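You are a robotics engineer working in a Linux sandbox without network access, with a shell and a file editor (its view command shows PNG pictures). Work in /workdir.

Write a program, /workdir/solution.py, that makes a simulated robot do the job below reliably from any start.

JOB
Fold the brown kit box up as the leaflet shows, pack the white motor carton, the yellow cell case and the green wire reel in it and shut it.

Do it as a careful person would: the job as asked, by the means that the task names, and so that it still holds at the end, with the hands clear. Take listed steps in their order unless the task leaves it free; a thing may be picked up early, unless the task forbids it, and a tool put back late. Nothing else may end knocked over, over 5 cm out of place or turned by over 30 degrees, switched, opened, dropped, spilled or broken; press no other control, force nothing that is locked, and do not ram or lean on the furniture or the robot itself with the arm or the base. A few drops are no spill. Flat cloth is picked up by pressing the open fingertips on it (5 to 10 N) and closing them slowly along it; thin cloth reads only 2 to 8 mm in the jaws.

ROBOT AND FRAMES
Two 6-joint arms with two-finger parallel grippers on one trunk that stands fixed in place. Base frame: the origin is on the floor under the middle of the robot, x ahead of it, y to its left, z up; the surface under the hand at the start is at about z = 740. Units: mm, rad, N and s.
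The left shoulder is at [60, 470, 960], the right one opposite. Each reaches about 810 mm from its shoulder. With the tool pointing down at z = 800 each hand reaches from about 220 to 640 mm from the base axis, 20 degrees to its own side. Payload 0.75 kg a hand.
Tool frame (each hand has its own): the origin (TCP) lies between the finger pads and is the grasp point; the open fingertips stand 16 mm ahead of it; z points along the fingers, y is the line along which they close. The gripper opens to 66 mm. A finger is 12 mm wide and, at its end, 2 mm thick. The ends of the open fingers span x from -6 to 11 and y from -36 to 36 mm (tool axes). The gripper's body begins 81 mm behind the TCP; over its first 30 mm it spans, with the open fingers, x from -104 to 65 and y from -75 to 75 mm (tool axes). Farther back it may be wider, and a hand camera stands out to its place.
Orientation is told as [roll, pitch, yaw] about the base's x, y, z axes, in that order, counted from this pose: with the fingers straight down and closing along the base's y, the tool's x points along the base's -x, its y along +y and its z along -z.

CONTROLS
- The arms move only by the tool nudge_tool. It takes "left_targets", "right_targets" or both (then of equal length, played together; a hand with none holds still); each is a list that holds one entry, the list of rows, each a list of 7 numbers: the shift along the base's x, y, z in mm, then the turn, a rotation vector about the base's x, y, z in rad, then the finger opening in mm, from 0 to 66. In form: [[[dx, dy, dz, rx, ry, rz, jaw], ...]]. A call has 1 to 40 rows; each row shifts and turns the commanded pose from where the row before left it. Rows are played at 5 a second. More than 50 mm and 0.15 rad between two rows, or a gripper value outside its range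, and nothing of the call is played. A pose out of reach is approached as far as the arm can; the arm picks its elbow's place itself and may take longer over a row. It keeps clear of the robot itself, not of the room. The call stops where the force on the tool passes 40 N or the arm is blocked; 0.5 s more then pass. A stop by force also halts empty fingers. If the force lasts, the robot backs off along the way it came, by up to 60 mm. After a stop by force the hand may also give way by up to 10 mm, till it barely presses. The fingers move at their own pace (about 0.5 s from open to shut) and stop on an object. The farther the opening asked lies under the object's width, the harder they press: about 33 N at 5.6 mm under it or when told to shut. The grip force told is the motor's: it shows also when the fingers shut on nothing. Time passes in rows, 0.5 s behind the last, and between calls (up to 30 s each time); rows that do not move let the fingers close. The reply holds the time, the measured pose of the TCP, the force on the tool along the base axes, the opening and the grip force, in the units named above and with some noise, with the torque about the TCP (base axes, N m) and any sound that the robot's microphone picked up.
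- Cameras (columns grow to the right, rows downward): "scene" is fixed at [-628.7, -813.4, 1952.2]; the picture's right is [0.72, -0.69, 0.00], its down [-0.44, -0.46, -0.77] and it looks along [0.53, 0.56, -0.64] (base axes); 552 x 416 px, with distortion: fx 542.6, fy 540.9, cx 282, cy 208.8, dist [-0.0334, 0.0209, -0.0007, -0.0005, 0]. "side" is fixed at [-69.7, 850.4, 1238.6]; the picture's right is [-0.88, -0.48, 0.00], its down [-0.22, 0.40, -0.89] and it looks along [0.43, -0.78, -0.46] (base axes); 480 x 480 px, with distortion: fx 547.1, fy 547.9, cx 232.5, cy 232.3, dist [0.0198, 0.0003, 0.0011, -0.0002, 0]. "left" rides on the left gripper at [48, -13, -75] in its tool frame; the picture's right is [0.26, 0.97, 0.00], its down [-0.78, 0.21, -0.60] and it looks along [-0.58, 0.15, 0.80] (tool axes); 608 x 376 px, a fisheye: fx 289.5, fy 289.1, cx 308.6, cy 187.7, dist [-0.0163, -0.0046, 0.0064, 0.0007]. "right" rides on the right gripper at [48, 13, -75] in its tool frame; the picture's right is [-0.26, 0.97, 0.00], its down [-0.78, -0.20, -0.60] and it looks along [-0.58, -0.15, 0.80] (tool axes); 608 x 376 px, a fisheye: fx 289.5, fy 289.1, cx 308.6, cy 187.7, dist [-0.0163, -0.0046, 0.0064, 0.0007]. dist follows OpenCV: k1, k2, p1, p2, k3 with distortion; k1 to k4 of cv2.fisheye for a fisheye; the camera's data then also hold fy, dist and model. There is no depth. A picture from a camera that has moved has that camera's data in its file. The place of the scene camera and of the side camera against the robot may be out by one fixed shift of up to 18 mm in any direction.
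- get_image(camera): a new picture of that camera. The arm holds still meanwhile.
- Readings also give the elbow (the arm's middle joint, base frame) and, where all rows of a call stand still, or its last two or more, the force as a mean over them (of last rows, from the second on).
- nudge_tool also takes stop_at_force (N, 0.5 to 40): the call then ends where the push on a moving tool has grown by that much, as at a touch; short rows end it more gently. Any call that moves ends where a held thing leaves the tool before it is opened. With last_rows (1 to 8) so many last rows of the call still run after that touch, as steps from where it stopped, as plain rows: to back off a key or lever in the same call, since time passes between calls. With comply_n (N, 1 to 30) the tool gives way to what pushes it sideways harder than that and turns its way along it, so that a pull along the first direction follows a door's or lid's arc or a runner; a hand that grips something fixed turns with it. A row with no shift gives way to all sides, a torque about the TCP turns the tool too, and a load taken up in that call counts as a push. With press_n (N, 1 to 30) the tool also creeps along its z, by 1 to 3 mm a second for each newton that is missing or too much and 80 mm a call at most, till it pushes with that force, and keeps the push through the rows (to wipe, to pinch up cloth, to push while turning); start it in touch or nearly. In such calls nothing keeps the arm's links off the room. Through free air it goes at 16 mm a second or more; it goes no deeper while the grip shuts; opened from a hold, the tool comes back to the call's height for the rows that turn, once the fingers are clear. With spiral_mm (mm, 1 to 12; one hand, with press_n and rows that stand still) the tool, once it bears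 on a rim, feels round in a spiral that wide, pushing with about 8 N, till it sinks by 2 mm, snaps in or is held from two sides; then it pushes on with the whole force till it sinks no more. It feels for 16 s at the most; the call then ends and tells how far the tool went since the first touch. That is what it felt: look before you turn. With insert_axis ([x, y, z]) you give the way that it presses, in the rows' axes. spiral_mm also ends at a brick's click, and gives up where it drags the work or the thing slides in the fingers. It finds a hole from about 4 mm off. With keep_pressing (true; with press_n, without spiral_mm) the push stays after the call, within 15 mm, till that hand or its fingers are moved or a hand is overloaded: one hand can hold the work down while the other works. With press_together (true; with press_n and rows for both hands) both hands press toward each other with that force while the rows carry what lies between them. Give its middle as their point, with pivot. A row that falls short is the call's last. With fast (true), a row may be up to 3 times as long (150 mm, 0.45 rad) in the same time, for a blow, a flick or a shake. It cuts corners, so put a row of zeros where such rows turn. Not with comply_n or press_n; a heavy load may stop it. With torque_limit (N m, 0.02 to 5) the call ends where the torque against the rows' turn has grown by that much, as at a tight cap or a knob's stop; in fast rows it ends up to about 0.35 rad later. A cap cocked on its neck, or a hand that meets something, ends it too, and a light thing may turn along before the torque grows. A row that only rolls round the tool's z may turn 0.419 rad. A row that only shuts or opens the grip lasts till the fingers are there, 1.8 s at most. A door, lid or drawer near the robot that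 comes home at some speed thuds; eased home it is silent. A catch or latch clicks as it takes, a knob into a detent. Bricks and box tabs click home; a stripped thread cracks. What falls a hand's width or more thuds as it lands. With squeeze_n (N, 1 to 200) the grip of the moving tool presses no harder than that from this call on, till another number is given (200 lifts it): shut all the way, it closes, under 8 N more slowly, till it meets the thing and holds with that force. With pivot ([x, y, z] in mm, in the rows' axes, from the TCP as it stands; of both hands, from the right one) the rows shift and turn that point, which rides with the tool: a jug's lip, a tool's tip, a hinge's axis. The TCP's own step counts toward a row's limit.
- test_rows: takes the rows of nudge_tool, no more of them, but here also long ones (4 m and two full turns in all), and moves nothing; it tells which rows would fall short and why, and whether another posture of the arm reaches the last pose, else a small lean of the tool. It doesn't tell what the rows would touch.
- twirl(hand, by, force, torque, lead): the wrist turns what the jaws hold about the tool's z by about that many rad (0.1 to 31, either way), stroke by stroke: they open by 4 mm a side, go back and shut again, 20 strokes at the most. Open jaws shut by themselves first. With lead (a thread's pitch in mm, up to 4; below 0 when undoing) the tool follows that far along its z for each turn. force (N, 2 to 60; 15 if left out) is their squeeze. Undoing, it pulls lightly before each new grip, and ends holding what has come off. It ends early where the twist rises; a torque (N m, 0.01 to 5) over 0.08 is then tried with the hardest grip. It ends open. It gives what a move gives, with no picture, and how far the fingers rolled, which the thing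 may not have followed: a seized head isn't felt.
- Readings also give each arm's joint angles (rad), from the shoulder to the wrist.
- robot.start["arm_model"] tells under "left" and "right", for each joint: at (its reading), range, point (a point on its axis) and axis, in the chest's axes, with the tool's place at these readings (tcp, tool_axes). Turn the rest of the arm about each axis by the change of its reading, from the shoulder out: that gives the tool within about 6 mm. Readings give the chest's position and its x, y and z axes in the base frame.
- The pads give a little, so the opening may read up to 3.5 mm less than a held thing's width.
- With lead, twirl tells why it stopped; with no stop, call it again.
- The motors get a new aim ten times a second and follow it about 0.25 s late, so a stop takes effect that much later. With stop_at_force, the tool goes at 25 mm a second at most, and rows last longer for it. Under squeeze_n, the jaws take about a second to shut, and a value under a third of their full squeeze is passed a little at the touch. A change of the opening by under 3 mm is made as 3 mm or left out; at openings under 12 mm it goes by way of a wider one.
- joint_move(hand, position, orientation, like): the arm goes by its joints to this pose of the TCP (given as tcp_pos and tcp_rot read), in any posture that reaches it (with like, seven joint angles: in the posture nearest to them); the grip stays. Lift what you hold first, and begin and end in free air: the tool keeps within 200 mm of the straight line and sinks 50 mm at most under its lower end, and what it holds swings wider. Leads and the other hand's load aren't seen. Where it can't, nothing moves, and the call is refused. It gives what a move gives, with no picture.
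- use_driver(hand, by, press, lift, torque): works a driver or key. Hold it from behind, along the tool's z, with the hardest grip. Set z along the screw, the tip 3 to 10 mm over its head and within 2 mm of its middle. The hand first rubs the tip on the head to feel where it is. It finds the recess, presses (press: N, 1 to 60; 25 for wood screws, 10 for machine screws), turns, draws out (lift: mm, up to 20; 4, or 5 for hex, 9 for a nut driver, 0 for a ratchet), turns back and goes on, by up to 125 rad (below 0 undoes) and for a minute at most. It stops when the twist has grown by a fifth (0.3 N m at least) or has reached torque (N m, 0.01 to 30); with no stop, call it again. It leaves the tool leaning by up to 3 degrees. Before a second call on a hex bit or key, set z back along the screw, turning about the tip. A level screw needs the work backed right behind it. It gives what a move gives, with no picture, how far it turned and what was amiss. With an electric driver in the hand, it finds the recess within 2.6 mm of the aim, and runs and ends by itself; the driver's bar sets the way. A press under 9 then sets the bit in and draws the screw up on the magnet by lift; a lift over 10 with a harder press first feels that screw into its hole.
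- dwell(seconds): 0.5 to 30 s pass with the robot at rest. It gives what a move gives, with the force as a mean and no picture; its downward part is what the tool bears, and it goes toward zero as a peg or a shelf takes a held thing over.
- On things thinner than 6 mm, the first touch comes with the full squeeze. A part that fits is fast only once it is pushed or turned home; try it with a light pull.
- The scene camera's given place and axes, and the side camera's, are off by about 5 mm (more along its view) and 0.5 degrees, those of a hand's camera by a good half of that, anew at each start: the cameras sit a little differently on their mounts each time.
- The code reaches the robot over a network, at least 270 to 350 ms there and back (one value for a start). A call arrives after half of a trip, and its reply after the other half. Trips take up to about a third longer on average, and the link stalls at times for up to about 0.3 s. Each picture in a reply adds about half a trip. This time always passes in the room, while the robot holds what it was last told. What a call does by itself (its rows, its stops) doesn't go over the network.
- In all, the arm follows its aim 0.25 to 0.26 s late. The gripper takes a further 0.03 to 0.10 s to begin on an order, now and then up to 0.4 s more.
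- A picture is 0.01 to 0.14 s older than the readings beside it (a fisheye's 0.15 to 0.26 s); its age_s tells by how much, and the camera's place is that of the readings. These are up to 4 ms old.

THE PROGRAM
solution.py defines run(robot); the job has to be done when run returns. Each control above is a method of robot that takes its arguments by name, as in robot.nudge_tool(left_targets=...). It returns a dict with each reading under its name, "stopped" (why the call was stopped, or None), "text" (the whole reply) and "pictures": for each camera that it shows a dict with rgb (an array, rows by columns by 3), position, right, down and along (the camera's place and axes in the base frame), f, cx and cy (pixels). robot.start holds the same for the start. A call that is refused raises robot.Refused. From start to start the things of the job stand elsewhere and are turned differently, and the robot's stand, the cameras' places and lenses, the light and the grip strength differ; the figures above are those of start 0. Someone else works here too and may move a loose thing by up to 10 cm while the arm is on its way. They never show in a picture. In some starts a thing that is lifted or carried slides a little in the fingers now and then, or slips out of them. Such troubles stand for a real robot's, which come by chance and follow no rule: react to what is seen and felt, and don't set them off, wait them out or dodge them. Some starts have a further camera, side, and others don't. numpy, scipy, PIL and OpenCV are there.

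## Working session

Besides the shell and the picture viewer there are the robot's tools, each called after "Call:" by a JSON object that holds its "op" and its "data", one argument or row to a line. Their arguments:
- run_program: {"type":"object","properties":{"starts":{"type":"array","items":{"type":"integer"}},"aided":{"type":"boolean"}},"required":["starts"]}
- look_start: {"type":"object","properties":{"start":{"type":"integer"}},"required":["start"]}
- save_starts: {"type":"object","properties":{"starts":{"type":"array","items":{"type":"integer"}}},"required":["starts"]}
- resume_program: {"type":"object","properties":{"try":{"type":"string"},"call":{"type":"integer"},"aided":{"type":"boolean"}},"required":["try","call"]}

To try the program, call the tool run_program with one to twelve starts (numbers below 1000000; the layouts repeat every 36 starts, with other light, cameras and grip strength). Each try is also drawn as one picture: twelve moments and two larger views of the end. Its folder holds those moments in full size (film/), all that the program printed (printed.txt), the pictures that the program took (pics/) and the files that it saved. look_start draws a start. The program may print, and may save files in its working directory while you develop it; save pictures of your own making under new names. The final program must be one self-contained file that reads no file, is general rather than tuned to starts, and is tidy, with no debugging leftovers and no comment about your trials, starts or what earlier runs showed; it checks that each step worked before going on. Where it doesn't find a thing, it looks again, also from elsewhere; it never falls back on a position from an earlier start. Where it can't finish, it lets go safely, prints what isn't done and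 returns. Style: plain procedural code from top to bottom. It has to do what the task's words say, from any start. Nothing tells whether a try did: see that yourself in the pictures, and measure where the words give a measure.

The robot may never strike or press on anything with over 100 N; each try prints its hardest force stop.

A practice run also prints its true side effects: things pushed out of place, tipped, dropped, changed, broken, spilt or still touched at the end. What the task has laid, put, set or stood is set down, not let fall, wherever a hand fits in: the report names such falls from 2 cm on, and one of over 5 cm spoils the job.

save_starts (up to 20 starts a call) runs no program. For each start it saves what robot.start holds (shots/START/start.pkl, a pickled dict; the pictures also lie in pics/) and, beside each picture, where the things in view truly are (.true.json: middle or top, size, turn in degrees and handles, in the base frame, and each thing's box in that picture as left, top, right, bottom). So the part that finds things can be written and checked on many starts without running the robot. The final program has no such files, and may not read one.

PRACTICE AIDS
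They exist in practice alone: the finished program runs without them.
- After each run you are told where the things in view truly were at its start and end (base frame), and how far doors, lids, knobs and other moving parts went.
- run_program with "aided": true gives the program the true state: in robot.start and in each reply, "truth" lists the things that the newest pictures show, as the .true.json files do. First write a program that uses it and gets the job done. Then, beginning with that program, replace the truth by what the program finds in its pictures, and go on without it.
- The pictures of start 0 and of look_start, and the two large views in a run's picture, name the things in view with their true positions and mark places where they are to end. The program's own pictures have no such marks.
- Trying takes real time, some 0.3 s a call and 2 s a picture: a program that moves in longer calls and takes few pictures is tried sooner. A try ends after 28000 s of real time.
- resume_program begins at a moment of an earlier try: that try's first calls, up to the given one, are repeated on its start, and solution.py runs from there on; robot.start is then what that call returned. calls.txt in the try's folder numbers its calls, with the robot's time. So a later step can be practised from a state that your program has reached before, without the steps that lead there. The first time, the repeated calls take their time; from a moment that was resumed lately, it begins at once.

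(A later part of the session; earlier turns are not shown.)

```bash
cd /workdir; cat src/p5_look.py; cat src/p8_run.py; cat dev/x1.py; cat dev/harness.py
```

```text
# ---------------------------------------------------------------- looking

def both_pictures(spots, toward, tilt, distance):
    travel({hand: watching(hand, spots[hand], toward * SIDE[hand], tilt, distance) for hand in SIDE})
    return [take_picture(hand) for hand in SIDE]


def survey():
    """Finds the flat blank on the table, roughly, looking again from elsewhere if need be."""
    views = []
    for x, y, tilt in ((370, 170, 0), (430, 120, 10), (360, 260, -6)):
        views += both_pictures({hand: (x, y * SIDE[hand]) for hand in SIDE}, 0, tilt, 390)
        for guess in blank_guesses(views):
            fits = [blank_in_view(view, guess) for view in views[-2:]]
            box, _, found, _ = max(fits, key=lambda fit: fit[2] / (fit[3] + 20))
            if any(fit[2] > 0.84 * fit[3] + 5 for fit in fits):
                BOX.clear()
                BOX.update(dict.fromkeys(list(PANELS)[1:], 0.0), x=box['x'], y=box['y'], yaw=box['yaw'])
                return views
    raise Trouble('the flat box was not found')


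def fingertip_pixels(view, calibration):
    """Where the outer corners of the open fingertips show, if the camera sits on its mount as the calibration says."""
    place, axes = nominal_mount(view['hand'])
    on_mount = {**view, 'eye': place + calibration[6:9], 'axes': rotation(calibration[9:]) @ axes}
    return project(on_mount, np.array([[7.3, 34.1, 16.1], [7.3, -34.1, 16.1]]))


def fingertips_seen(view):
    """The same corners in the part of the picture that has always been dark."""
    dark, usual = np.argwhere(ARM[view['hand']]['brightest'] < -0.9)[:, ::-1], fingertip_pixels(view, np.zeros(12))
    corners = []
    for corner, opposite in (usual, usual[::-1]):
        near = dark[np.linalg.norm(dark - corner, axis=1) < 45]
        out = near @ unit(unit(opposite - corner) - [0, 0.8])
        corners.append(near[out > out.max() - 1].mean(0))
    return np.array(corners)


def apparent_pose(view, calibration, place):
    """The pose in which a view, placed as it is, shows the blank, if this calibration and place are the true ones."""
    eye, axes = camera_pose(view['hand'], view['q'], calibration)
    error = view['axes'] @ axes.T
    middle = view['eye'] + error @ (np.r_[place[:2], TABLE + 1.5] - eye) - [0, 0, TABLE + 1.5]
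    return np.r_[middle, Rotation.from_matrix(error @ turn('z', place[2])).as_euler('XYZ', degrees=True)]


def solve_calibration(views):
    """Fits both arms' joint offsets, their cameras' mounts and the blank's place; tells how well each view agrees."""
    sightings = []
    for view in views:
        box, information, found, count = blank_in_view(view, BOX)
        if found > 0.82 * count + 5:
            spread = np.linalg.inv(information + np.eye(6) * 1e-4) * 2 + np.diag([0.5, 0.5, 0.5, 0.1, 0.1, 0.1]) ** 2
            pose = np.array([box[name] for name in ('x', 'y', 'z', 'roll', 'pitch', 'yaw')])
            sightings.append((view, pose, np.linalg.inv(np.linalg.cholesky(spread))))
    usual = np.tile([0.03] * 3 + [0.05] * 3 + [2.5] * 3 + [0.005] * 3, 2)
    fingers = {view['hand']: (view, fingertips_seen(view)) for view in views[:2]}

    def misfits(numbers):
        arms = dict(zip(SIDE, (numbers[:24] * usual).reshape(2, 12)))
        errors = [apparent_pose(view, arms[view['hand']], numbers[24:]) - pose for view, pose, _ in sightings]
        tips = [(fingertip_pixels(view, arms[hand]) - seen).ravel() / 0.2 for hand, (view, seen) in fingers.items()]
        return np.concatenate([numbers[:24], *tips] + [weigh @ np.r_[error[:5], wrapped(error[5])]
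                                                       for error, (_, _, weigh) in zip(errors, sightings)])

    result = least_squares(misfits, np.r_[np.zeros(24), BOX['x'], BOX['y'], BOX['yaw']], loss='soft_l1', f_scale=2)
    BOX.update(zip(('x', 'y', 'yaw'), result.x[24:]))
    for hand, calibration in zip(SIDE, (result.x[:24] * usual).reshape(2, 12)):
        ARM[hand]['calibration'] = calibration
    for view in views:
        view['eye'], view['axes'] = camera_pose(view['hand'], view['q'], ARM[view['hand']]['calibration'])
    return [(view['hand'], np.sqrt(np.mean(error ** 2)))
            for (view, _, _), error in zip(sightings, result.fun[32:].reshape(-1, 6))]


def calibrate():
    """Looks at the flat blank in many postures to learn where the fingertips truly are. Returns the views."""
    for _ in range(3):
        views = survey()
        if abs(wrapped(BOX['yaw'])) < 90:
            take_over(-LINK['mirror'])
            views = survey()
        ends = {'left': world([0, -20, 0]), 'right': world([0, 190, 0])}
        for hand, s in SIDE.items():
            travel({OTHER[hand]: watching(OTHER[hand], (420, -400 * s), 0, 10, 330)})
            views.append(take_picture(OTHER[hand]))
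            spot = np.clip(ends[hand][0], 370, 470), s * np.clip(s * ends[hand][1], 40, 220)
            for toward, tilt, roll, distance in ((0, -22, 0, 250), (-45, 0, 0, 300), (-90, 32, 0, 270), (-100, 0, 0, 220),
                                                 (-90, 25, -90, 250), (0, 15, 0, 210), (-90, 25, 90, 250),
                                                 (50, -15, 0, 260), (100, 0, 0, 230), (70, 25, 0, 260)):
                pose = watching(hand, spot, toward * s, tilt, distance, roll * s)
                if comfortable(hand, *pose[:2]) and pose[0][0] > 285:
                    travel({hand: pose})
                    views.append(take_picture(hand))
        solve_calibration(views)
        agreeing = [hand for hand, misfit in solve_calibration(views) if misfit < 2.5]
        if min(agreeing.count(hand) for hand in SIDE) >= 6:
            LINK['seen'] = dict(BOX)
            return views
    raise Trouble('the cameras could not be calibrated on the flat box')


def post(hand):
    """Where a hand waits, out of the other's way and with the box in view."""
    return watching(hand, (410, 10 + 140 * SIDE[hand]), -90 * SIDE[hand], 18, 400)


def poses_between(start, goal, step=6):
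    """The box's places along a slide to the goal."""
    shift = {'x': goal['x'] - start['x'], 'y': goal['y'] - start['y'], 'yaw': wrapped(goal['yaw'] - start['yaw'])}
    count = int((np.hypot(shift['x'], shift['y']) + 2 * abs(shift['yaw'])) / step) + 1
    return [{key: start[key] + k * shift[key] for key in shift} for k in np.linspace(0, 1, count + 1)[1:]]


def match_score(views, box):
    return sum((edge_search(view, box, 2)['match'].max(1).clip(0, 1.1) - 0.55).sum() for view in views)


def settle(views, box, changed):
    """The box that fits the views best, from this first guess on, and the share of its edges that they show."""
    box = fit_box(views, box, {'x': 15, 'y': 15, 'yaw': 4}, (16, 8, 4))[0]
    for name in changed:
        box = max(({**box, name: angle} for angle in np.arange(-6.0, 120, 3)), key=lambda guess: match_score(views, guess))
    spread = {'x': 10, 'y': 10, 'yaw': 3, **{name: 2 for name in list(PANELS)[1:] if abs(box[name]) > 5}}
    box, _, found, count = fit_box(views, box, spread, (6, 3))
    return box, found / (count + 10)


def look(*changed):
    """Sees the box from both sides and updates its place and its creases; the named creases may stand anyhow."""
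    travel({hand: post(hand) for hand in SIDE})
    views, seen = [take_picture(hand) for hand in SIDE], LINK['seen']
    fits = [settle(views, {**BOX, **place}, changed) for place in poses_between(seen, BOX, 18)]
    box, share = max(fits, key=lambda fit: fit[1])
    LINK['seen'] = dict(box)
    BOX.update(box)
    return views


# ---------------------------------------------------------------- the job

def let_go():
    """Puts back what a hand carries, opens the fingers a little and lifts both hands clear."""
    for hand in SIDE:
        load, ARM[hand]['load'] = ARM[hand]['load'], None
        try:
            if load:
                travel({hand: (*load, 0)}, TABLE + 74)
            if aim(hand)[0][2] < TABLE + 220:
                lift(hand, 70, min(66, gap(hand) + 12))
        except Trouble as why:
            print(f'letting go with the {real(hand)} hand: {why}')


def work(what, done, step, changed=(), tries=3):
    """Does a step, with a fresh look after each go, until the pictures show that it has worked."""
    for attempt in range(tries):
        if done():
            return
        try:
            step(attempt)
        except Trouble as why:
            print(f'{what}: {why}')
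            let_go()
        look(*changed)
    if not done():
        raise Trouble(f'{what} did not work')


def place_blank():
    work('sliding the box into place', lambda: lies_at(WORK, 12, 4), drag_blank, tries=7)


def fold(what, done, step, changed, tries=3):
    """Like work, with the blank brought back to the work place before each go."""
    work(what, done, lambda attempt: place_blank() or step(attempt), changed, tries)


def fold_flap(name, angle, least):
    fold(f'folding the {name} panel', lambda: BOX[name] > least,
         lambda attempt: bend_flap(name, overbend(angle + 3 * (BOX[name] > 0.8 * least))),
         [name] + [ear for ear in PANELS if PANELS[ear][0] == name], 8)


def fold_tray():
    for name in ('side+', 'side-'):
        fold_flap(name, 89, 84)
    for name in ('front ear+', 'front ear-', 'back ear+', 'back ear-'):
        fold(f'folding the {name} panel', lambda: BOX[name] > 78, lambda attempt: fold_ear(name, 155 + 4 * attempt), [name])
    fold('starting the front wall', lambda: BOX['front'] > 4, lambda attempt: bend_flap('front', 28), ['front'], 8)
    fold('rolling the front wall', lambda: BOX['front'] > 80 and BOX['top'] + BOX['inner'] > 165, roll_front, ['front'])


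def crease_lid():
    for name in ('wing+', 'wing-'):
        fold_flap(name, 53, 44)
    fold_flap('flap', 91, 84)
    fold('raising the lid', lambda: BOX['back'] > 28, raise_lid, ['back', 'lid'])
    work('turning the tray', lambda: lies_at(TRAY, 12, 5), turn_tray)


def shut():
    work('lowering the lid', lambda: BOX['back'] > 80 and BOX['lid'] > 60, lambda attempt: lower_lid(), ['lid'])
    work('tucking the flap in', lambda: BOX['lid'] > 86, lambda attempt: tuck_flap(), ['lid'])


def run(robot):
    LINK.update(robot=robot, reply=robot.start, heard='')
    take_over(1)
    try:
        clear_the_way(calibrate())
        fold_tray()
        crease_lid()
        pack()
        shut()
        print('The box is folded, packed and shut.')
    except Trouble as why:
        let_go()
        print(f'Not done: {why}.')
import numpy as np, harness
from harness import F,H,log,f1,true_box
def truth(name):
    F.LINK['robot'].get_image('scene'); t=true_box(); o=H['off']; F.BOX.update(x=t['x']+o[0],y=t['y']+o[1],yaw=t['yaw']); return t[name]
def trial(name,bias=0,wait=2,sq=7,push=14,top=9,leanby=None):
    hand,crease,outward,length,toward,inset=F.FLAPS[name]
    frame,origin=F.turn('z',outward),np.r_[crease,1.5]; upright=F.lean(toward,leanby if leanby is not None else 8 if name=='side-' else 5)
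    def at(x,z,apart,tilt,jaw,push=0):
        rolled=frame@F.turn('y',-tilt-bias); half,axes=rolled@[apart/2,0,0],rolled@upright
        return F.pose(origin+frame@[x,0,z]+half,axes,min(jaw,66),(0,0,-push),F.TIP-axes.T@half)
    def tips():
        tip,axes=F.tip_pose(hand,F.joints(hand)); a=axes[:,1]@F.turned(frame); a=a*np.sign(a[0]); c=(F.local(tip)-[*crease,0])@frame; g=F.gap(hand)
        i,o=c-a*g/2,c+a*g/2; return f'in({i[0]:.1f},{i[2]:.1f}) out({o[0]:.1f},{o[2]:.1f})'
    g,x=length+inset+2,-inset-5; s=[]
    F.follow({hand:[at(x+6,z,g,-5,g+6) for z in (14,14,9,6,4)]+[at(x+out,3.2,g,-5,g+out,2) for out in (6,3.5,1,0,0)]},squeeze_n=200); s.append(tips())
    level=-np.degrees(3/g)-0.3
    F.follow({hand:[at(x,1.5,g,level,g,p) for p in (5,10,push)]}); s.append(tips())
    F.follow({hand:[at(x,1.5,g,level,length-8,push)]*wait},squeeze_n=sq); s.append(tips())
    F.follow({hand:[at(x,1.5,g,t,length-8,push) for t in (-2,-.5,2,5,top)]}); s.append(tips()); a=truth(name)
    gg=F.gap(hand); F.follow({hand:[at(x,1.5,g,2,gg+4,8),at(x,3,g,0,gg+6),at(x+2,8,g,0,g+6),at(x+4,14,g,-2,g+6)]},squeeze_n=200); b=truth(name)
    log('TRIAL',name,f'bias {bias} wait {wait} sq {sq} lean {leanby}:',' | '.join(s),f'-> {a:.1f} rest {b:.1f}')
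    return lambda: F.travel({hand:at(x+6,14,g,-5,g+6)})
def first(name):
    hand,crease,outward,length,toward,inset=F.FLAPS[name]
    F.travel({hand:F.pose(np.r_[crease,25]+F.turn('z',outward)@[22,0,0],F.turn("z",outward)@F.lean(toward,6),66)})
def one(name,N=7,leanby=34,roll=6,top=15,down=0,dz=-2,g=60,go=False,step=1.5,joined=False,more=()):
    hand,leaning,crease,outward,length,spot=F.FLAPS[name]
    frame,origin=F.turn('z',outward),np.r_[crease,1.5]; rolled=frame@F.turn('y',roll)
    axes=rolled@frame.T@F.lean(leaning[0],leanby); half=rolled@[g/2,0,0]; corner=5*np.sin(np.radians(leanby))
    def at(angle,clear=0,N=0,dz=0,down=0):
        c,s=F.heading(angle); x,z=length*c+1.5*s+clear,length*s-1.5*c+dz+corner
        return F.pose(origin+frame@[x,0,z]-half,axes,g,frame@[-N,0,-down],F.TIP+axes.T@half)
    def tips():
        tip,a=F.tip_pose(hand,F.joints(hand)); a=a[:,1]@F.turned(frame); a=a*np.sign(a[0]); o=(F.local(tip)-[*crease,0])@frame+a*F.gap(hand)/2
        f=np.array(F.LINK['reply'][F.real(hand)+'_force'])@F.turned(frame); return f'({o[0]:.1f},{o[1]:.0f},{o[2]-corner:.1f}) F{f[0]:.0f},{f[2]:.0f}'
    if go: F.travel({hand:at(0,8,0,22)})
    s=[]; x0=np.array([F.BOX['x'],F.BOX['y'],F.BOX['yaw']])
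    rows=[]
    def fol(p,**k):
        rows.extend(p[hand])
        if not joined: F.follow(p,**k)
    fol({hand:[at(0,8,0,z) for z in (14,14,8,3)]+[at(0,c,0,dz,down) for c in (5,3,1.5,0)]},squeeze_n=200); s.append(tips())
    fol({hand:[at(0,0,n,dz,down) for n in (.4*N,.8*N,N,N)]}); s.append(tips())
    fol({hand:[at(0,0,N,z) for z in np.linspace(dz-1,0,4)]}); s.append(tips())
    fol({hand:[at(a,0,N) for a in np.r_[1:top:step,top,top]]})
    if joined: F.follow({hand:rows}); s=[]
    s.append(tips()); box=dict(F.BOX); a=truth(name)
    for t in more:
        if a<3: break
        F.BOX.update(box); F.follow({hand:[at(a,0,N) for a in np.r_[top+step:t:step,t]]}); top=t; s.append(f'{a:.1f} then '+tips()); a=truth(name)
    F.follow({hand:[at(top,c,n) for c,n in ((0,N/2),(2,0),(6,0))]+[at(0,8,0,14)]})
    log('TRIAL',name,f'N{N} lean{leanby} roll{roll} down{down},{dz} g{g}:','|'.join(s),f'-> {a:.1f}',f1(F.wrapped(np.array([F.BOX['x'],F.BOX['y'],F.BOX['yaw']])-x0),0))
def pin(name):
    hand,leaning,crease,outward,length,spot=F.FLAPS[name]; F.pin(F.OTHER[hand],spot,F.lean(-90*F.SIDE[hand],38),14)
OLD={'side+': ('left', (86.5, -55), 0, 49, 90, 8), 'side-': ('left', (-86.5, -55), 180, 49, -90, 8),
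         'wing+': ('right', (82, 255), 0, 39, -90, 8), 'wing-': ('right', (-82, 255), 180, 39, 90, 8),
         'flap': ('right', (0, 313.5), 90, 40, 90, 8), 'inner': ('left', (0, -147.4), -90, 45.1, -90, 3)}
def two(name,bias=0,sq=7,inward=7,push=11,top=8,leanby=None,go=False,rate=.8,wait=4,inset=15):
    hand,crease,outward,length,toward,_=OLD[name]
    frame,origin=F.turn('z',outward),np.r_[crease,1.5]; upright=F.lean(toward,leanby if leanby is not None else 8 if name=='side-' else 5)
    def at(x,z,apart,tilt,jaw,push=0,inward=0):
        rolled=frame@F.turn('y',-tilt-bias); half,axes=rolled@[apart/2,0,0],rolled@upright
        return F.pose(origin+frame@[x,0,z]+half,axes,min(jaw,66),frame@[-inward,0,-push],F.TIP-axes.T@half*np.clip((tilt+3)/1.5,-1,1))
    def tips():
        tip,axes=F.tip_pose(hand,F.joints(hand)); a=axes[:,1]@F.turned(frame); a=a*np.sign(a[0]); c=(F.local(tip)-[*crease,0])@frame; g=F.gap(hand)
        i,o=c-a*g/2,c+a*g/2; return f'({i[0]:.0f},{i[2]:.1f})({o[0]:.0f},{o[1]:.0f},{o[2]:.1f})'
    g=length+inset; x=-inset; s=[]; x0=np.array([F.BOX['x'],F.BOX['y'],F.BOX['yaw']]); t0=-6
    def low(t): return max(1.5,-1.5-g*np.sin(np.radians(t)))
    if go: F.travel({hand:at(x+6,18,g,t0,g)})
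    F.follow({hand:[at(x+6,low(t0)+z,g,t0,g) for z in (12,12,6,2.5)]+[at(x+out,low(t0),g,t0,g,0,i) for out,i in ((6,0),(4,1),(2,2),(0,3),(-2,3.5),(-3,4),(-3,4))]},squeeze_n=200); s.append(tips())
    tip,axes=F.tip_pose(hand,F.joints(hand)); x=min(((F.local(tip)-origin)@frame)[0]-g/2,x+1)
    F.follow({hand:[at(x,low(t0),g,t0,g,p,i) for p,i in ((4,4),(8,inward),(push,inward))]+[at(x,low(t0),g,t0,length-8,push,inward)]*wait},squeeze_n=sq); s.append(tips())
    F.follow({hand:[at(x,low(t),g,t,length-8,push,np.interp(t,[-1,4],[inward,0])) for t in np.r_[t0:1:rate,2:top:2,top]]}); s.append(tips()); box=dict(F.BOX); a=truth(name); new=dict(F.BOX); F.BOX.update(box)
    gg=F.gap(hand); F.follow({hand:[at(x,1.5,g,2,gg+4,8),at(x,3,g,0,gg+6),at(x+2,8,g,0,g+6),at(x+4,18,g,-2,g)]},squeeze_n=200); b=truth(name)
    log('TRIAL',name,f'bias {bias} sq {sq} in {inward} lean {leanby}:','|'.join(s),f'-> {a:.1f} rest {b:.1f}',f1(F.wrapped(np.array([F.BOX['x'],F.BOX['y'],F.BOX['yaw']])-x0),0))
def home():
    if not F.lies_at(F.WORK,10,4): F.lift('left',70); F.travel({h:F.post(h) for h in F.SIDE}); F.drag_blank(0); F.travel({h:F.post(h) for h in F.SIDE}); truth('side+'); return True
def pair(kind,N=7,leans=(34,34),roll=6,top=12,down=2,dz=-2,g=60,go=False,step=1.5,more=()):
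    names=[kind+'+',kind+'-']; ats={}; tp={}
    for name,leanby in zip(names,leans):
      def make(name=name,leanby=leanby):
        hand,leaning,crease,outward,length,spot=F.FLAPS[name]
        frame,origin=F.turn('z',outward),np.r_[crease[0],0 if kind=='side' else 238,1.5]; rolled=frame@F.turn('y',roll)
        axes=rolled@frame.T@F.lean(leaning[0],leanby); half=rolled@[g/2,0,0]; corner=5*np.sin(np.radians(leanby))
        def at(angle,clear=0,N=0,dz=0,down=0):
            c,s=F.heading(angle); x,z=length*c+1.5*s+clear,length*s-1.5*c+dz+corner
            return F.pose(origin+frame@[x,0,z]-half,axes,g,frame@[-N,0,-down],F.TIP+axes.T@half)
        def tips():
            tip,a=F.tip_pose(hand,F.joints(hand)); a=a[:,1]@F.turned(frame); a=a*np.sign(a[0]); o=(F.local(tip)-origin+[0,0,1.5])@frame+a*F.gap(hand)/2
            return f'({o[0]:.0f},{o[1]:.0f},{o[2]-corner:.1f})'
        ats[hand]=at; tp[hand]=tips
      make()
    def both(keys,**k): F.follow({h:[ats[h](*key) for key in keys] for h in ats},**k); s.append(''.join(t() for t in tp.values()))
    if go:
        for h in ats: F.travel({h:ats[h](0,8,0,22)})
    s=[]; x0=np.array([F.BOX['x'],F.BOX['y'],F.BOX['yaw']])
    both([(0,8,0,z) for z in (14,14,8,3)]+[(0,c,0,dz,down) for c in (5,3,1.5,0)]+[(0,0,n,dz,down) for n in (.3*N,.6*N,.8*N,N,N)],squeeze_n=200)
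    both([(0,0,N,z) for z in np.linspace(dz-1,0,4)]+[(a,0,N) for a in np.r_[1:top:step,top,top]])
    box=dict(F.BOX)
    def look(): F.LINK['robot'].get_image('scene'); t=true_box(); s.append('-> '+' '.join(f'{t[n]:.1f}' for n in names)+f" z{H['T']['brown kit box']['centre'][2]:.0f}"); return min(t[n] for n in names)
    a=look()
    for t in more:
        if a<3: break
        both([(a,0,np.interp(a,[25,60],[N,2.5])) for a in np.r_[top+2:t:2,t]]); top=t; a=look()
    both([(top,c,n) for c,n in ((0,N/3),(2,0),(6,0))]+[(top,14,0,10)]); s.pop(); truth(names[0])
    log('TRIAL',kind,f'N{N} lean{leans} down{down},{dz}:','|'.join(s),f1(F.wrapped(np.array([F.BOX['x'],F.BOX['y'],F.BOX['yaw']])-x0),0))
"""dev wrapper round the final program: logging, truth, resume. MODE: 'truth' replaces what look() finds."""
import sys,pickle,glob,copy,time,traceback; sys.path.insert(0,'/workdir/dev')
import numpy as np, cv2, off, boxm
F=off.load(); H=dict(n=0,rec=[],true=None,items={},pics=0); T0=time.time()
NAMES={'wire reel':'green wire reel','motor carton':'white motor carton','cell case':'yellow cell case'}
OLD={n:n.replace('front ear','fear').replace('back ear','bear') for n in list(F.PANELS)[1:]}
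def log(*a):
    with open('log.txt','a') as f: print(*a,file=f)
def f1(v,n=1): return '['+' '.join(f'{a:.{n}f}' for a in v)+']'
def state(): return copy.deepcopy(dict(ARM={h:{k:v for k,v in a.items() if k!='brightest'} for h,a in F.ARM.items()},BOX=F.BOX,ITEM=F.ITEM,mirror=F.LINK['mirror'],true=H['true'],items=H['items'],off=H.get('off'),seen=F.LINK.get('seen')))
def true_box():
    b=H['true']; m=F.LINK['mirror']
    if not b: return None
    sw=lambda n:n if m>0 or n[-1] not in'+-' else n[:-1]+('-' if n[-1]=='+' else '+')
    return dict(x=b['x'],y=b['y']*m,yaw=np.degrees(b['yaw']) if m>0 else 180-np.degrees(b['yaw']),**{n:np.degrees(b.get(OLD[sw(n)],0)) for n in OLD})
def true_item(n):
    t=H['items'].get(n); m=F.LINK['mirror']; return t and np.array([t['centre'][0],t['centre'][1]*m,t['yaw']*m,t['centre'][2],t['tilt']])
def fresh(n): return OLD[n if F.LINK['mirror']>0 or n[-1] not in'+-' else n[:-1]+('-' if n[-1]=='+' else '+')] in H['fresh']
def take_truth(r):
    if 'truth' in r:
        T={t['name']:t for t in r['truth']}; H['true']=boxm.box_from_truth(T,H['true']); H['T']=T; H.setdefault('fresh',set()).update(k for k,v in boxm.TN.items() if 'brown kit box '+v in T)
        H['items'].update({n:T[m] for n,m in NAMES.items() if m in T})
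def where():
    f=[x for x in traceback.extract_stack() if x.filename.endswith('final.py') and x.name not in('follow','travel','lift','work','take_picture','both_pictures','<lambda>','<listcomp>','both')]
    return (f[-1].name+':'+str(f[-1].lineno)) if f else '-'
class Proxy:
    def __init__(s,robot): s.r=robot; s.start=robot.start; s.Refused=robot.Refused
    def nudge_tool(s,**kw):
        k=H.get('split'); keys=[a for a in kw if a.endswith('_targets')]; n=len(kw[keys[0]][0])
        if not k or any(x.name in('travel','pin','lift') for x in traceback.extract_stack()[-4:]): return s.one(**kw)
        text=''
        for i in range(0,n,k):
            r=s.one(**{**kw,**{a:[kw[a][0][i:i+k]] for a in keys}}); text+=r['text']; s.get_image(H.get('cam','scene')); t=true_box(); log('      row',min(i+k,n),f1([t['x'],t['y'],t['yaw']%360]),angles(t))
            if r['stopped']: break
        return {**r,'text':text}
    def one(s,**kw):
        try: r=s.r.nudge_tool(**kw)
        except s.Refused as e: H['n']+=1; log(H['n'],where(),'REFUSED',str(e)[:200]); raise
        H['n']+=1; F.LINK['reply']=r; out=[]; tb=true_box() if 0 else F.BOX; B=F.turn('z',tb.get('yaw',0))
        for h in F.SIDE:
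            if F.real(h)+'_targets' in kw:
                p,R=F.tip_pose(h,F.joints(h)); a,Ra=F.aim(h); f=np.array(r[F.real(h)+'_force'])*[1,F.LINK['mirror'],1]
                out.append(f"{h[0]} {f1(F.local(p) if F.BOX else p)} d{f1((p-a)@B)} r{f1(np.degrees(F.rotvec(R@Ra.T))@B)} F{f1(f@B,0)} g{F.gap(h)}")
        extra=[l for l in r['text'].split('\n') if l and not l.startswith(('t:','left_','right_','chest','left joints','right joints','stop'))]
        free=any(x.name=='travel' for x in traceback.extract_stack()[-5:])
        log(H['n'],('go ' if free else '')+where(),' | '.join(out),(r['stopped'] or '')[:90],extra or '')
        H['rec'].append(dict(kind='move',n=H['n'],free=free,at=where(),r={k:v for k,v in r.items() if k not in('pictures','truth')},hands=[h for h in F.SIDE if F.real(h)+'_targets' in kw],st=state())); return r
    def dwell(s,**kw): H['n']+=1; return s.r.dwell(**kw)
    def get_image(s,camera):
        r=s.r.get_image(camera=camera); H['n']+=1; take_truth(r); p=dict(r['pictures'][camera]); p['rgb']=cv2.imencode('.png',p['rgb'])[1]
        H['rec'].append(dict(kind='pic',n=H['n'],cam=camera,at=where(),pic=p,st=state(),box=true_box(),items={n:true_item(n) for n in NAMES})); return r
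def angles(b,t=None): return ' '.join(f"{OLD[n]}={b[n]:.0f}"+(f"/{t[n]:.0f}"+'?'*(not fresh(n)) if t else '') for n in OLD if abs(b[n])>3 or t and abs(t[n])>3)
def checkpoint():
    H['rec'].append(dict(kind='mark',n=H['n'],st=state(),bright={h:F.ARM[h]['brightest'] for h in F.SIDE} if not any(x['kind']=='mark' for x in H['rec']) else None,r={k:v for k,v in F.LINK['reply'].items() if k not in('pictures','truth')}))
def install(mode):
    look0,cal0,solve0,find0=F.look,F.calibrate,F.solve_calibration,F.find_item
    def look(*c):
        before=dict(F.BOX); seen=dict(F.LINK['seen']); H['fresh']=set(); v=look0(*c); t=true_box(); b=F.BOX
        H['rec'].append(dict(kind='look',n=H['n'],before=before,after=dict(b),changed=c,true=t,fresh=[n for n in OLD if fresh(n)],seen=seen))
        if t:
            log(H['n'],'LOOK',c,f1([t['x'],t['y'],t['yaw']%360]),'err',f1([b['x']-t['x'],b['y']-t['y'],F.wrapped(b['yaw']-t['yaw'])]),angles(b,t))
            if 'truth' in mode:
                o=H.get('off',np.zeros(2)); e=np.array([b['x']-t['x'],b['y']-t['y']])-o; b.update({n:t[n] for n in OLD if fresh(n)})
                if np.abs(e).max()>5 or abs(F.wrapped(b['yaw']-t['yaw']))>2: log('   LOOK pose replaced'); b.update(x=t['x']+o[0],y=t['y']+o[1],yaw=t['yaw'])
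                F.LINK['seen']=dict(b)
        else: log(H['n'],'LOOK',c,f1([b['x'],b['y'],b['yaw']%360]),angles(b))
        checkpoint(); return v
    def solve(views):
        r=solve0(views); t=true_box(); b=F.BOX
        log(H['n'],'CAL',len(views),' '.join(f'{h[0]}{m:.1f}' for h,m in r),'err',t and f1([b['x']-t['x'],b['y']-t['y'],F.wrapped(b['yaw']-t['yaw'])]))
        if t: H['off']=np.array([b['x']-t['x'],b['y']-t['y']])
        for h in F.SIDE: c=F.ARM[h]['calibration']; log('   ',h,f1(c[:6]*1000),f1(c[6:9]),f1(c[9:]*1000))
        return r
    def find(view,name,*a):
        p,s=find0(view,name,*a); t=true_item(name)
        if a: log(H['n'],'ITEM',name,f1(p),f'{s:.2f}','true',t is not None and f1(t))
        return p,s
    F.look,F.solve_calibration,F.find_item=look,solve,find
def go(robot,mode='',run=None,then=None):
    """run: folder number to resume from (at the robot's current call); then: what to do instead of F.run"""
    install(mode); P=Proxy(robot); take_truth(robot.start)
    try:
        if robot.start['t']>0 and run:
            rec=pickle.load(open(glob.glob(f"/workdir/runs/{run[0]}_start{__import__(chr(111)+chr(115)).getcwd().split(chr(116))[-1]}/rec.pkl")[0],'rb')); marks=[x for x in rec if x['kind']=='mark']; x=[x for x in marks if x['n']==run[1]][-1]; st=x['st']
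            F.LINK.update(robot=P,reply=x['r'],heard='',mirror=st['mirror']); F.ARM.update(st['ARM']); F.BOX.update(st['BOX']); F.ITEM.update(st['ITEM']); H.update(n=run[1],true=st['true'],items=st['items'],off=st['off']); F.LINK['seen']=st['seen']
            for h in F.SIDE: F.ARM[h]['brightest']=marks[0]['bright'][h]
            checkpoint(); then()
        elif then: F.LINK.update(robot=P,reply=robot.start,heard=''); F.take_over(1); then()
        else: F.run(P)
    except F.Trouble as e: log('TROUBLE',e); print('trouble',e)
    except Exception: log(traceback.format_exc()); raise
    finally: log('wall',round(time.time()-T0),'t',F.LINK['reply']['t']); pickle.dump(H['rec'],open('rec.pkl','wb'))
```

```bash
cd /workdir; ls start0 start0/pics; ls dev
```

```text
start0:
pics

start0/pics:
000_left.json
000_left.png
000_right.json
000_right.png
000_scene.json
000_scene.png
000_side.json
000_side.png
__pycache__
base.py
boxm.py
cal2.py
cal3.py
cal4.py
cal5.py
cam.py
coll.py
ctl.py
dry.py
e.py
e1.py
e2.py
ed.py
fing.py
flatfit.py
harness.py
it.py
it2.py
l.sh
l2.sh
l3.sh
layouts.py
lg.py
mock.py
off.py
ov.py
p6_old.txt
prim.py
prim_055.py
prim_old.py
resid.py
rob.py
sheet.py
sight.pkl
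t.py
x1.py
```

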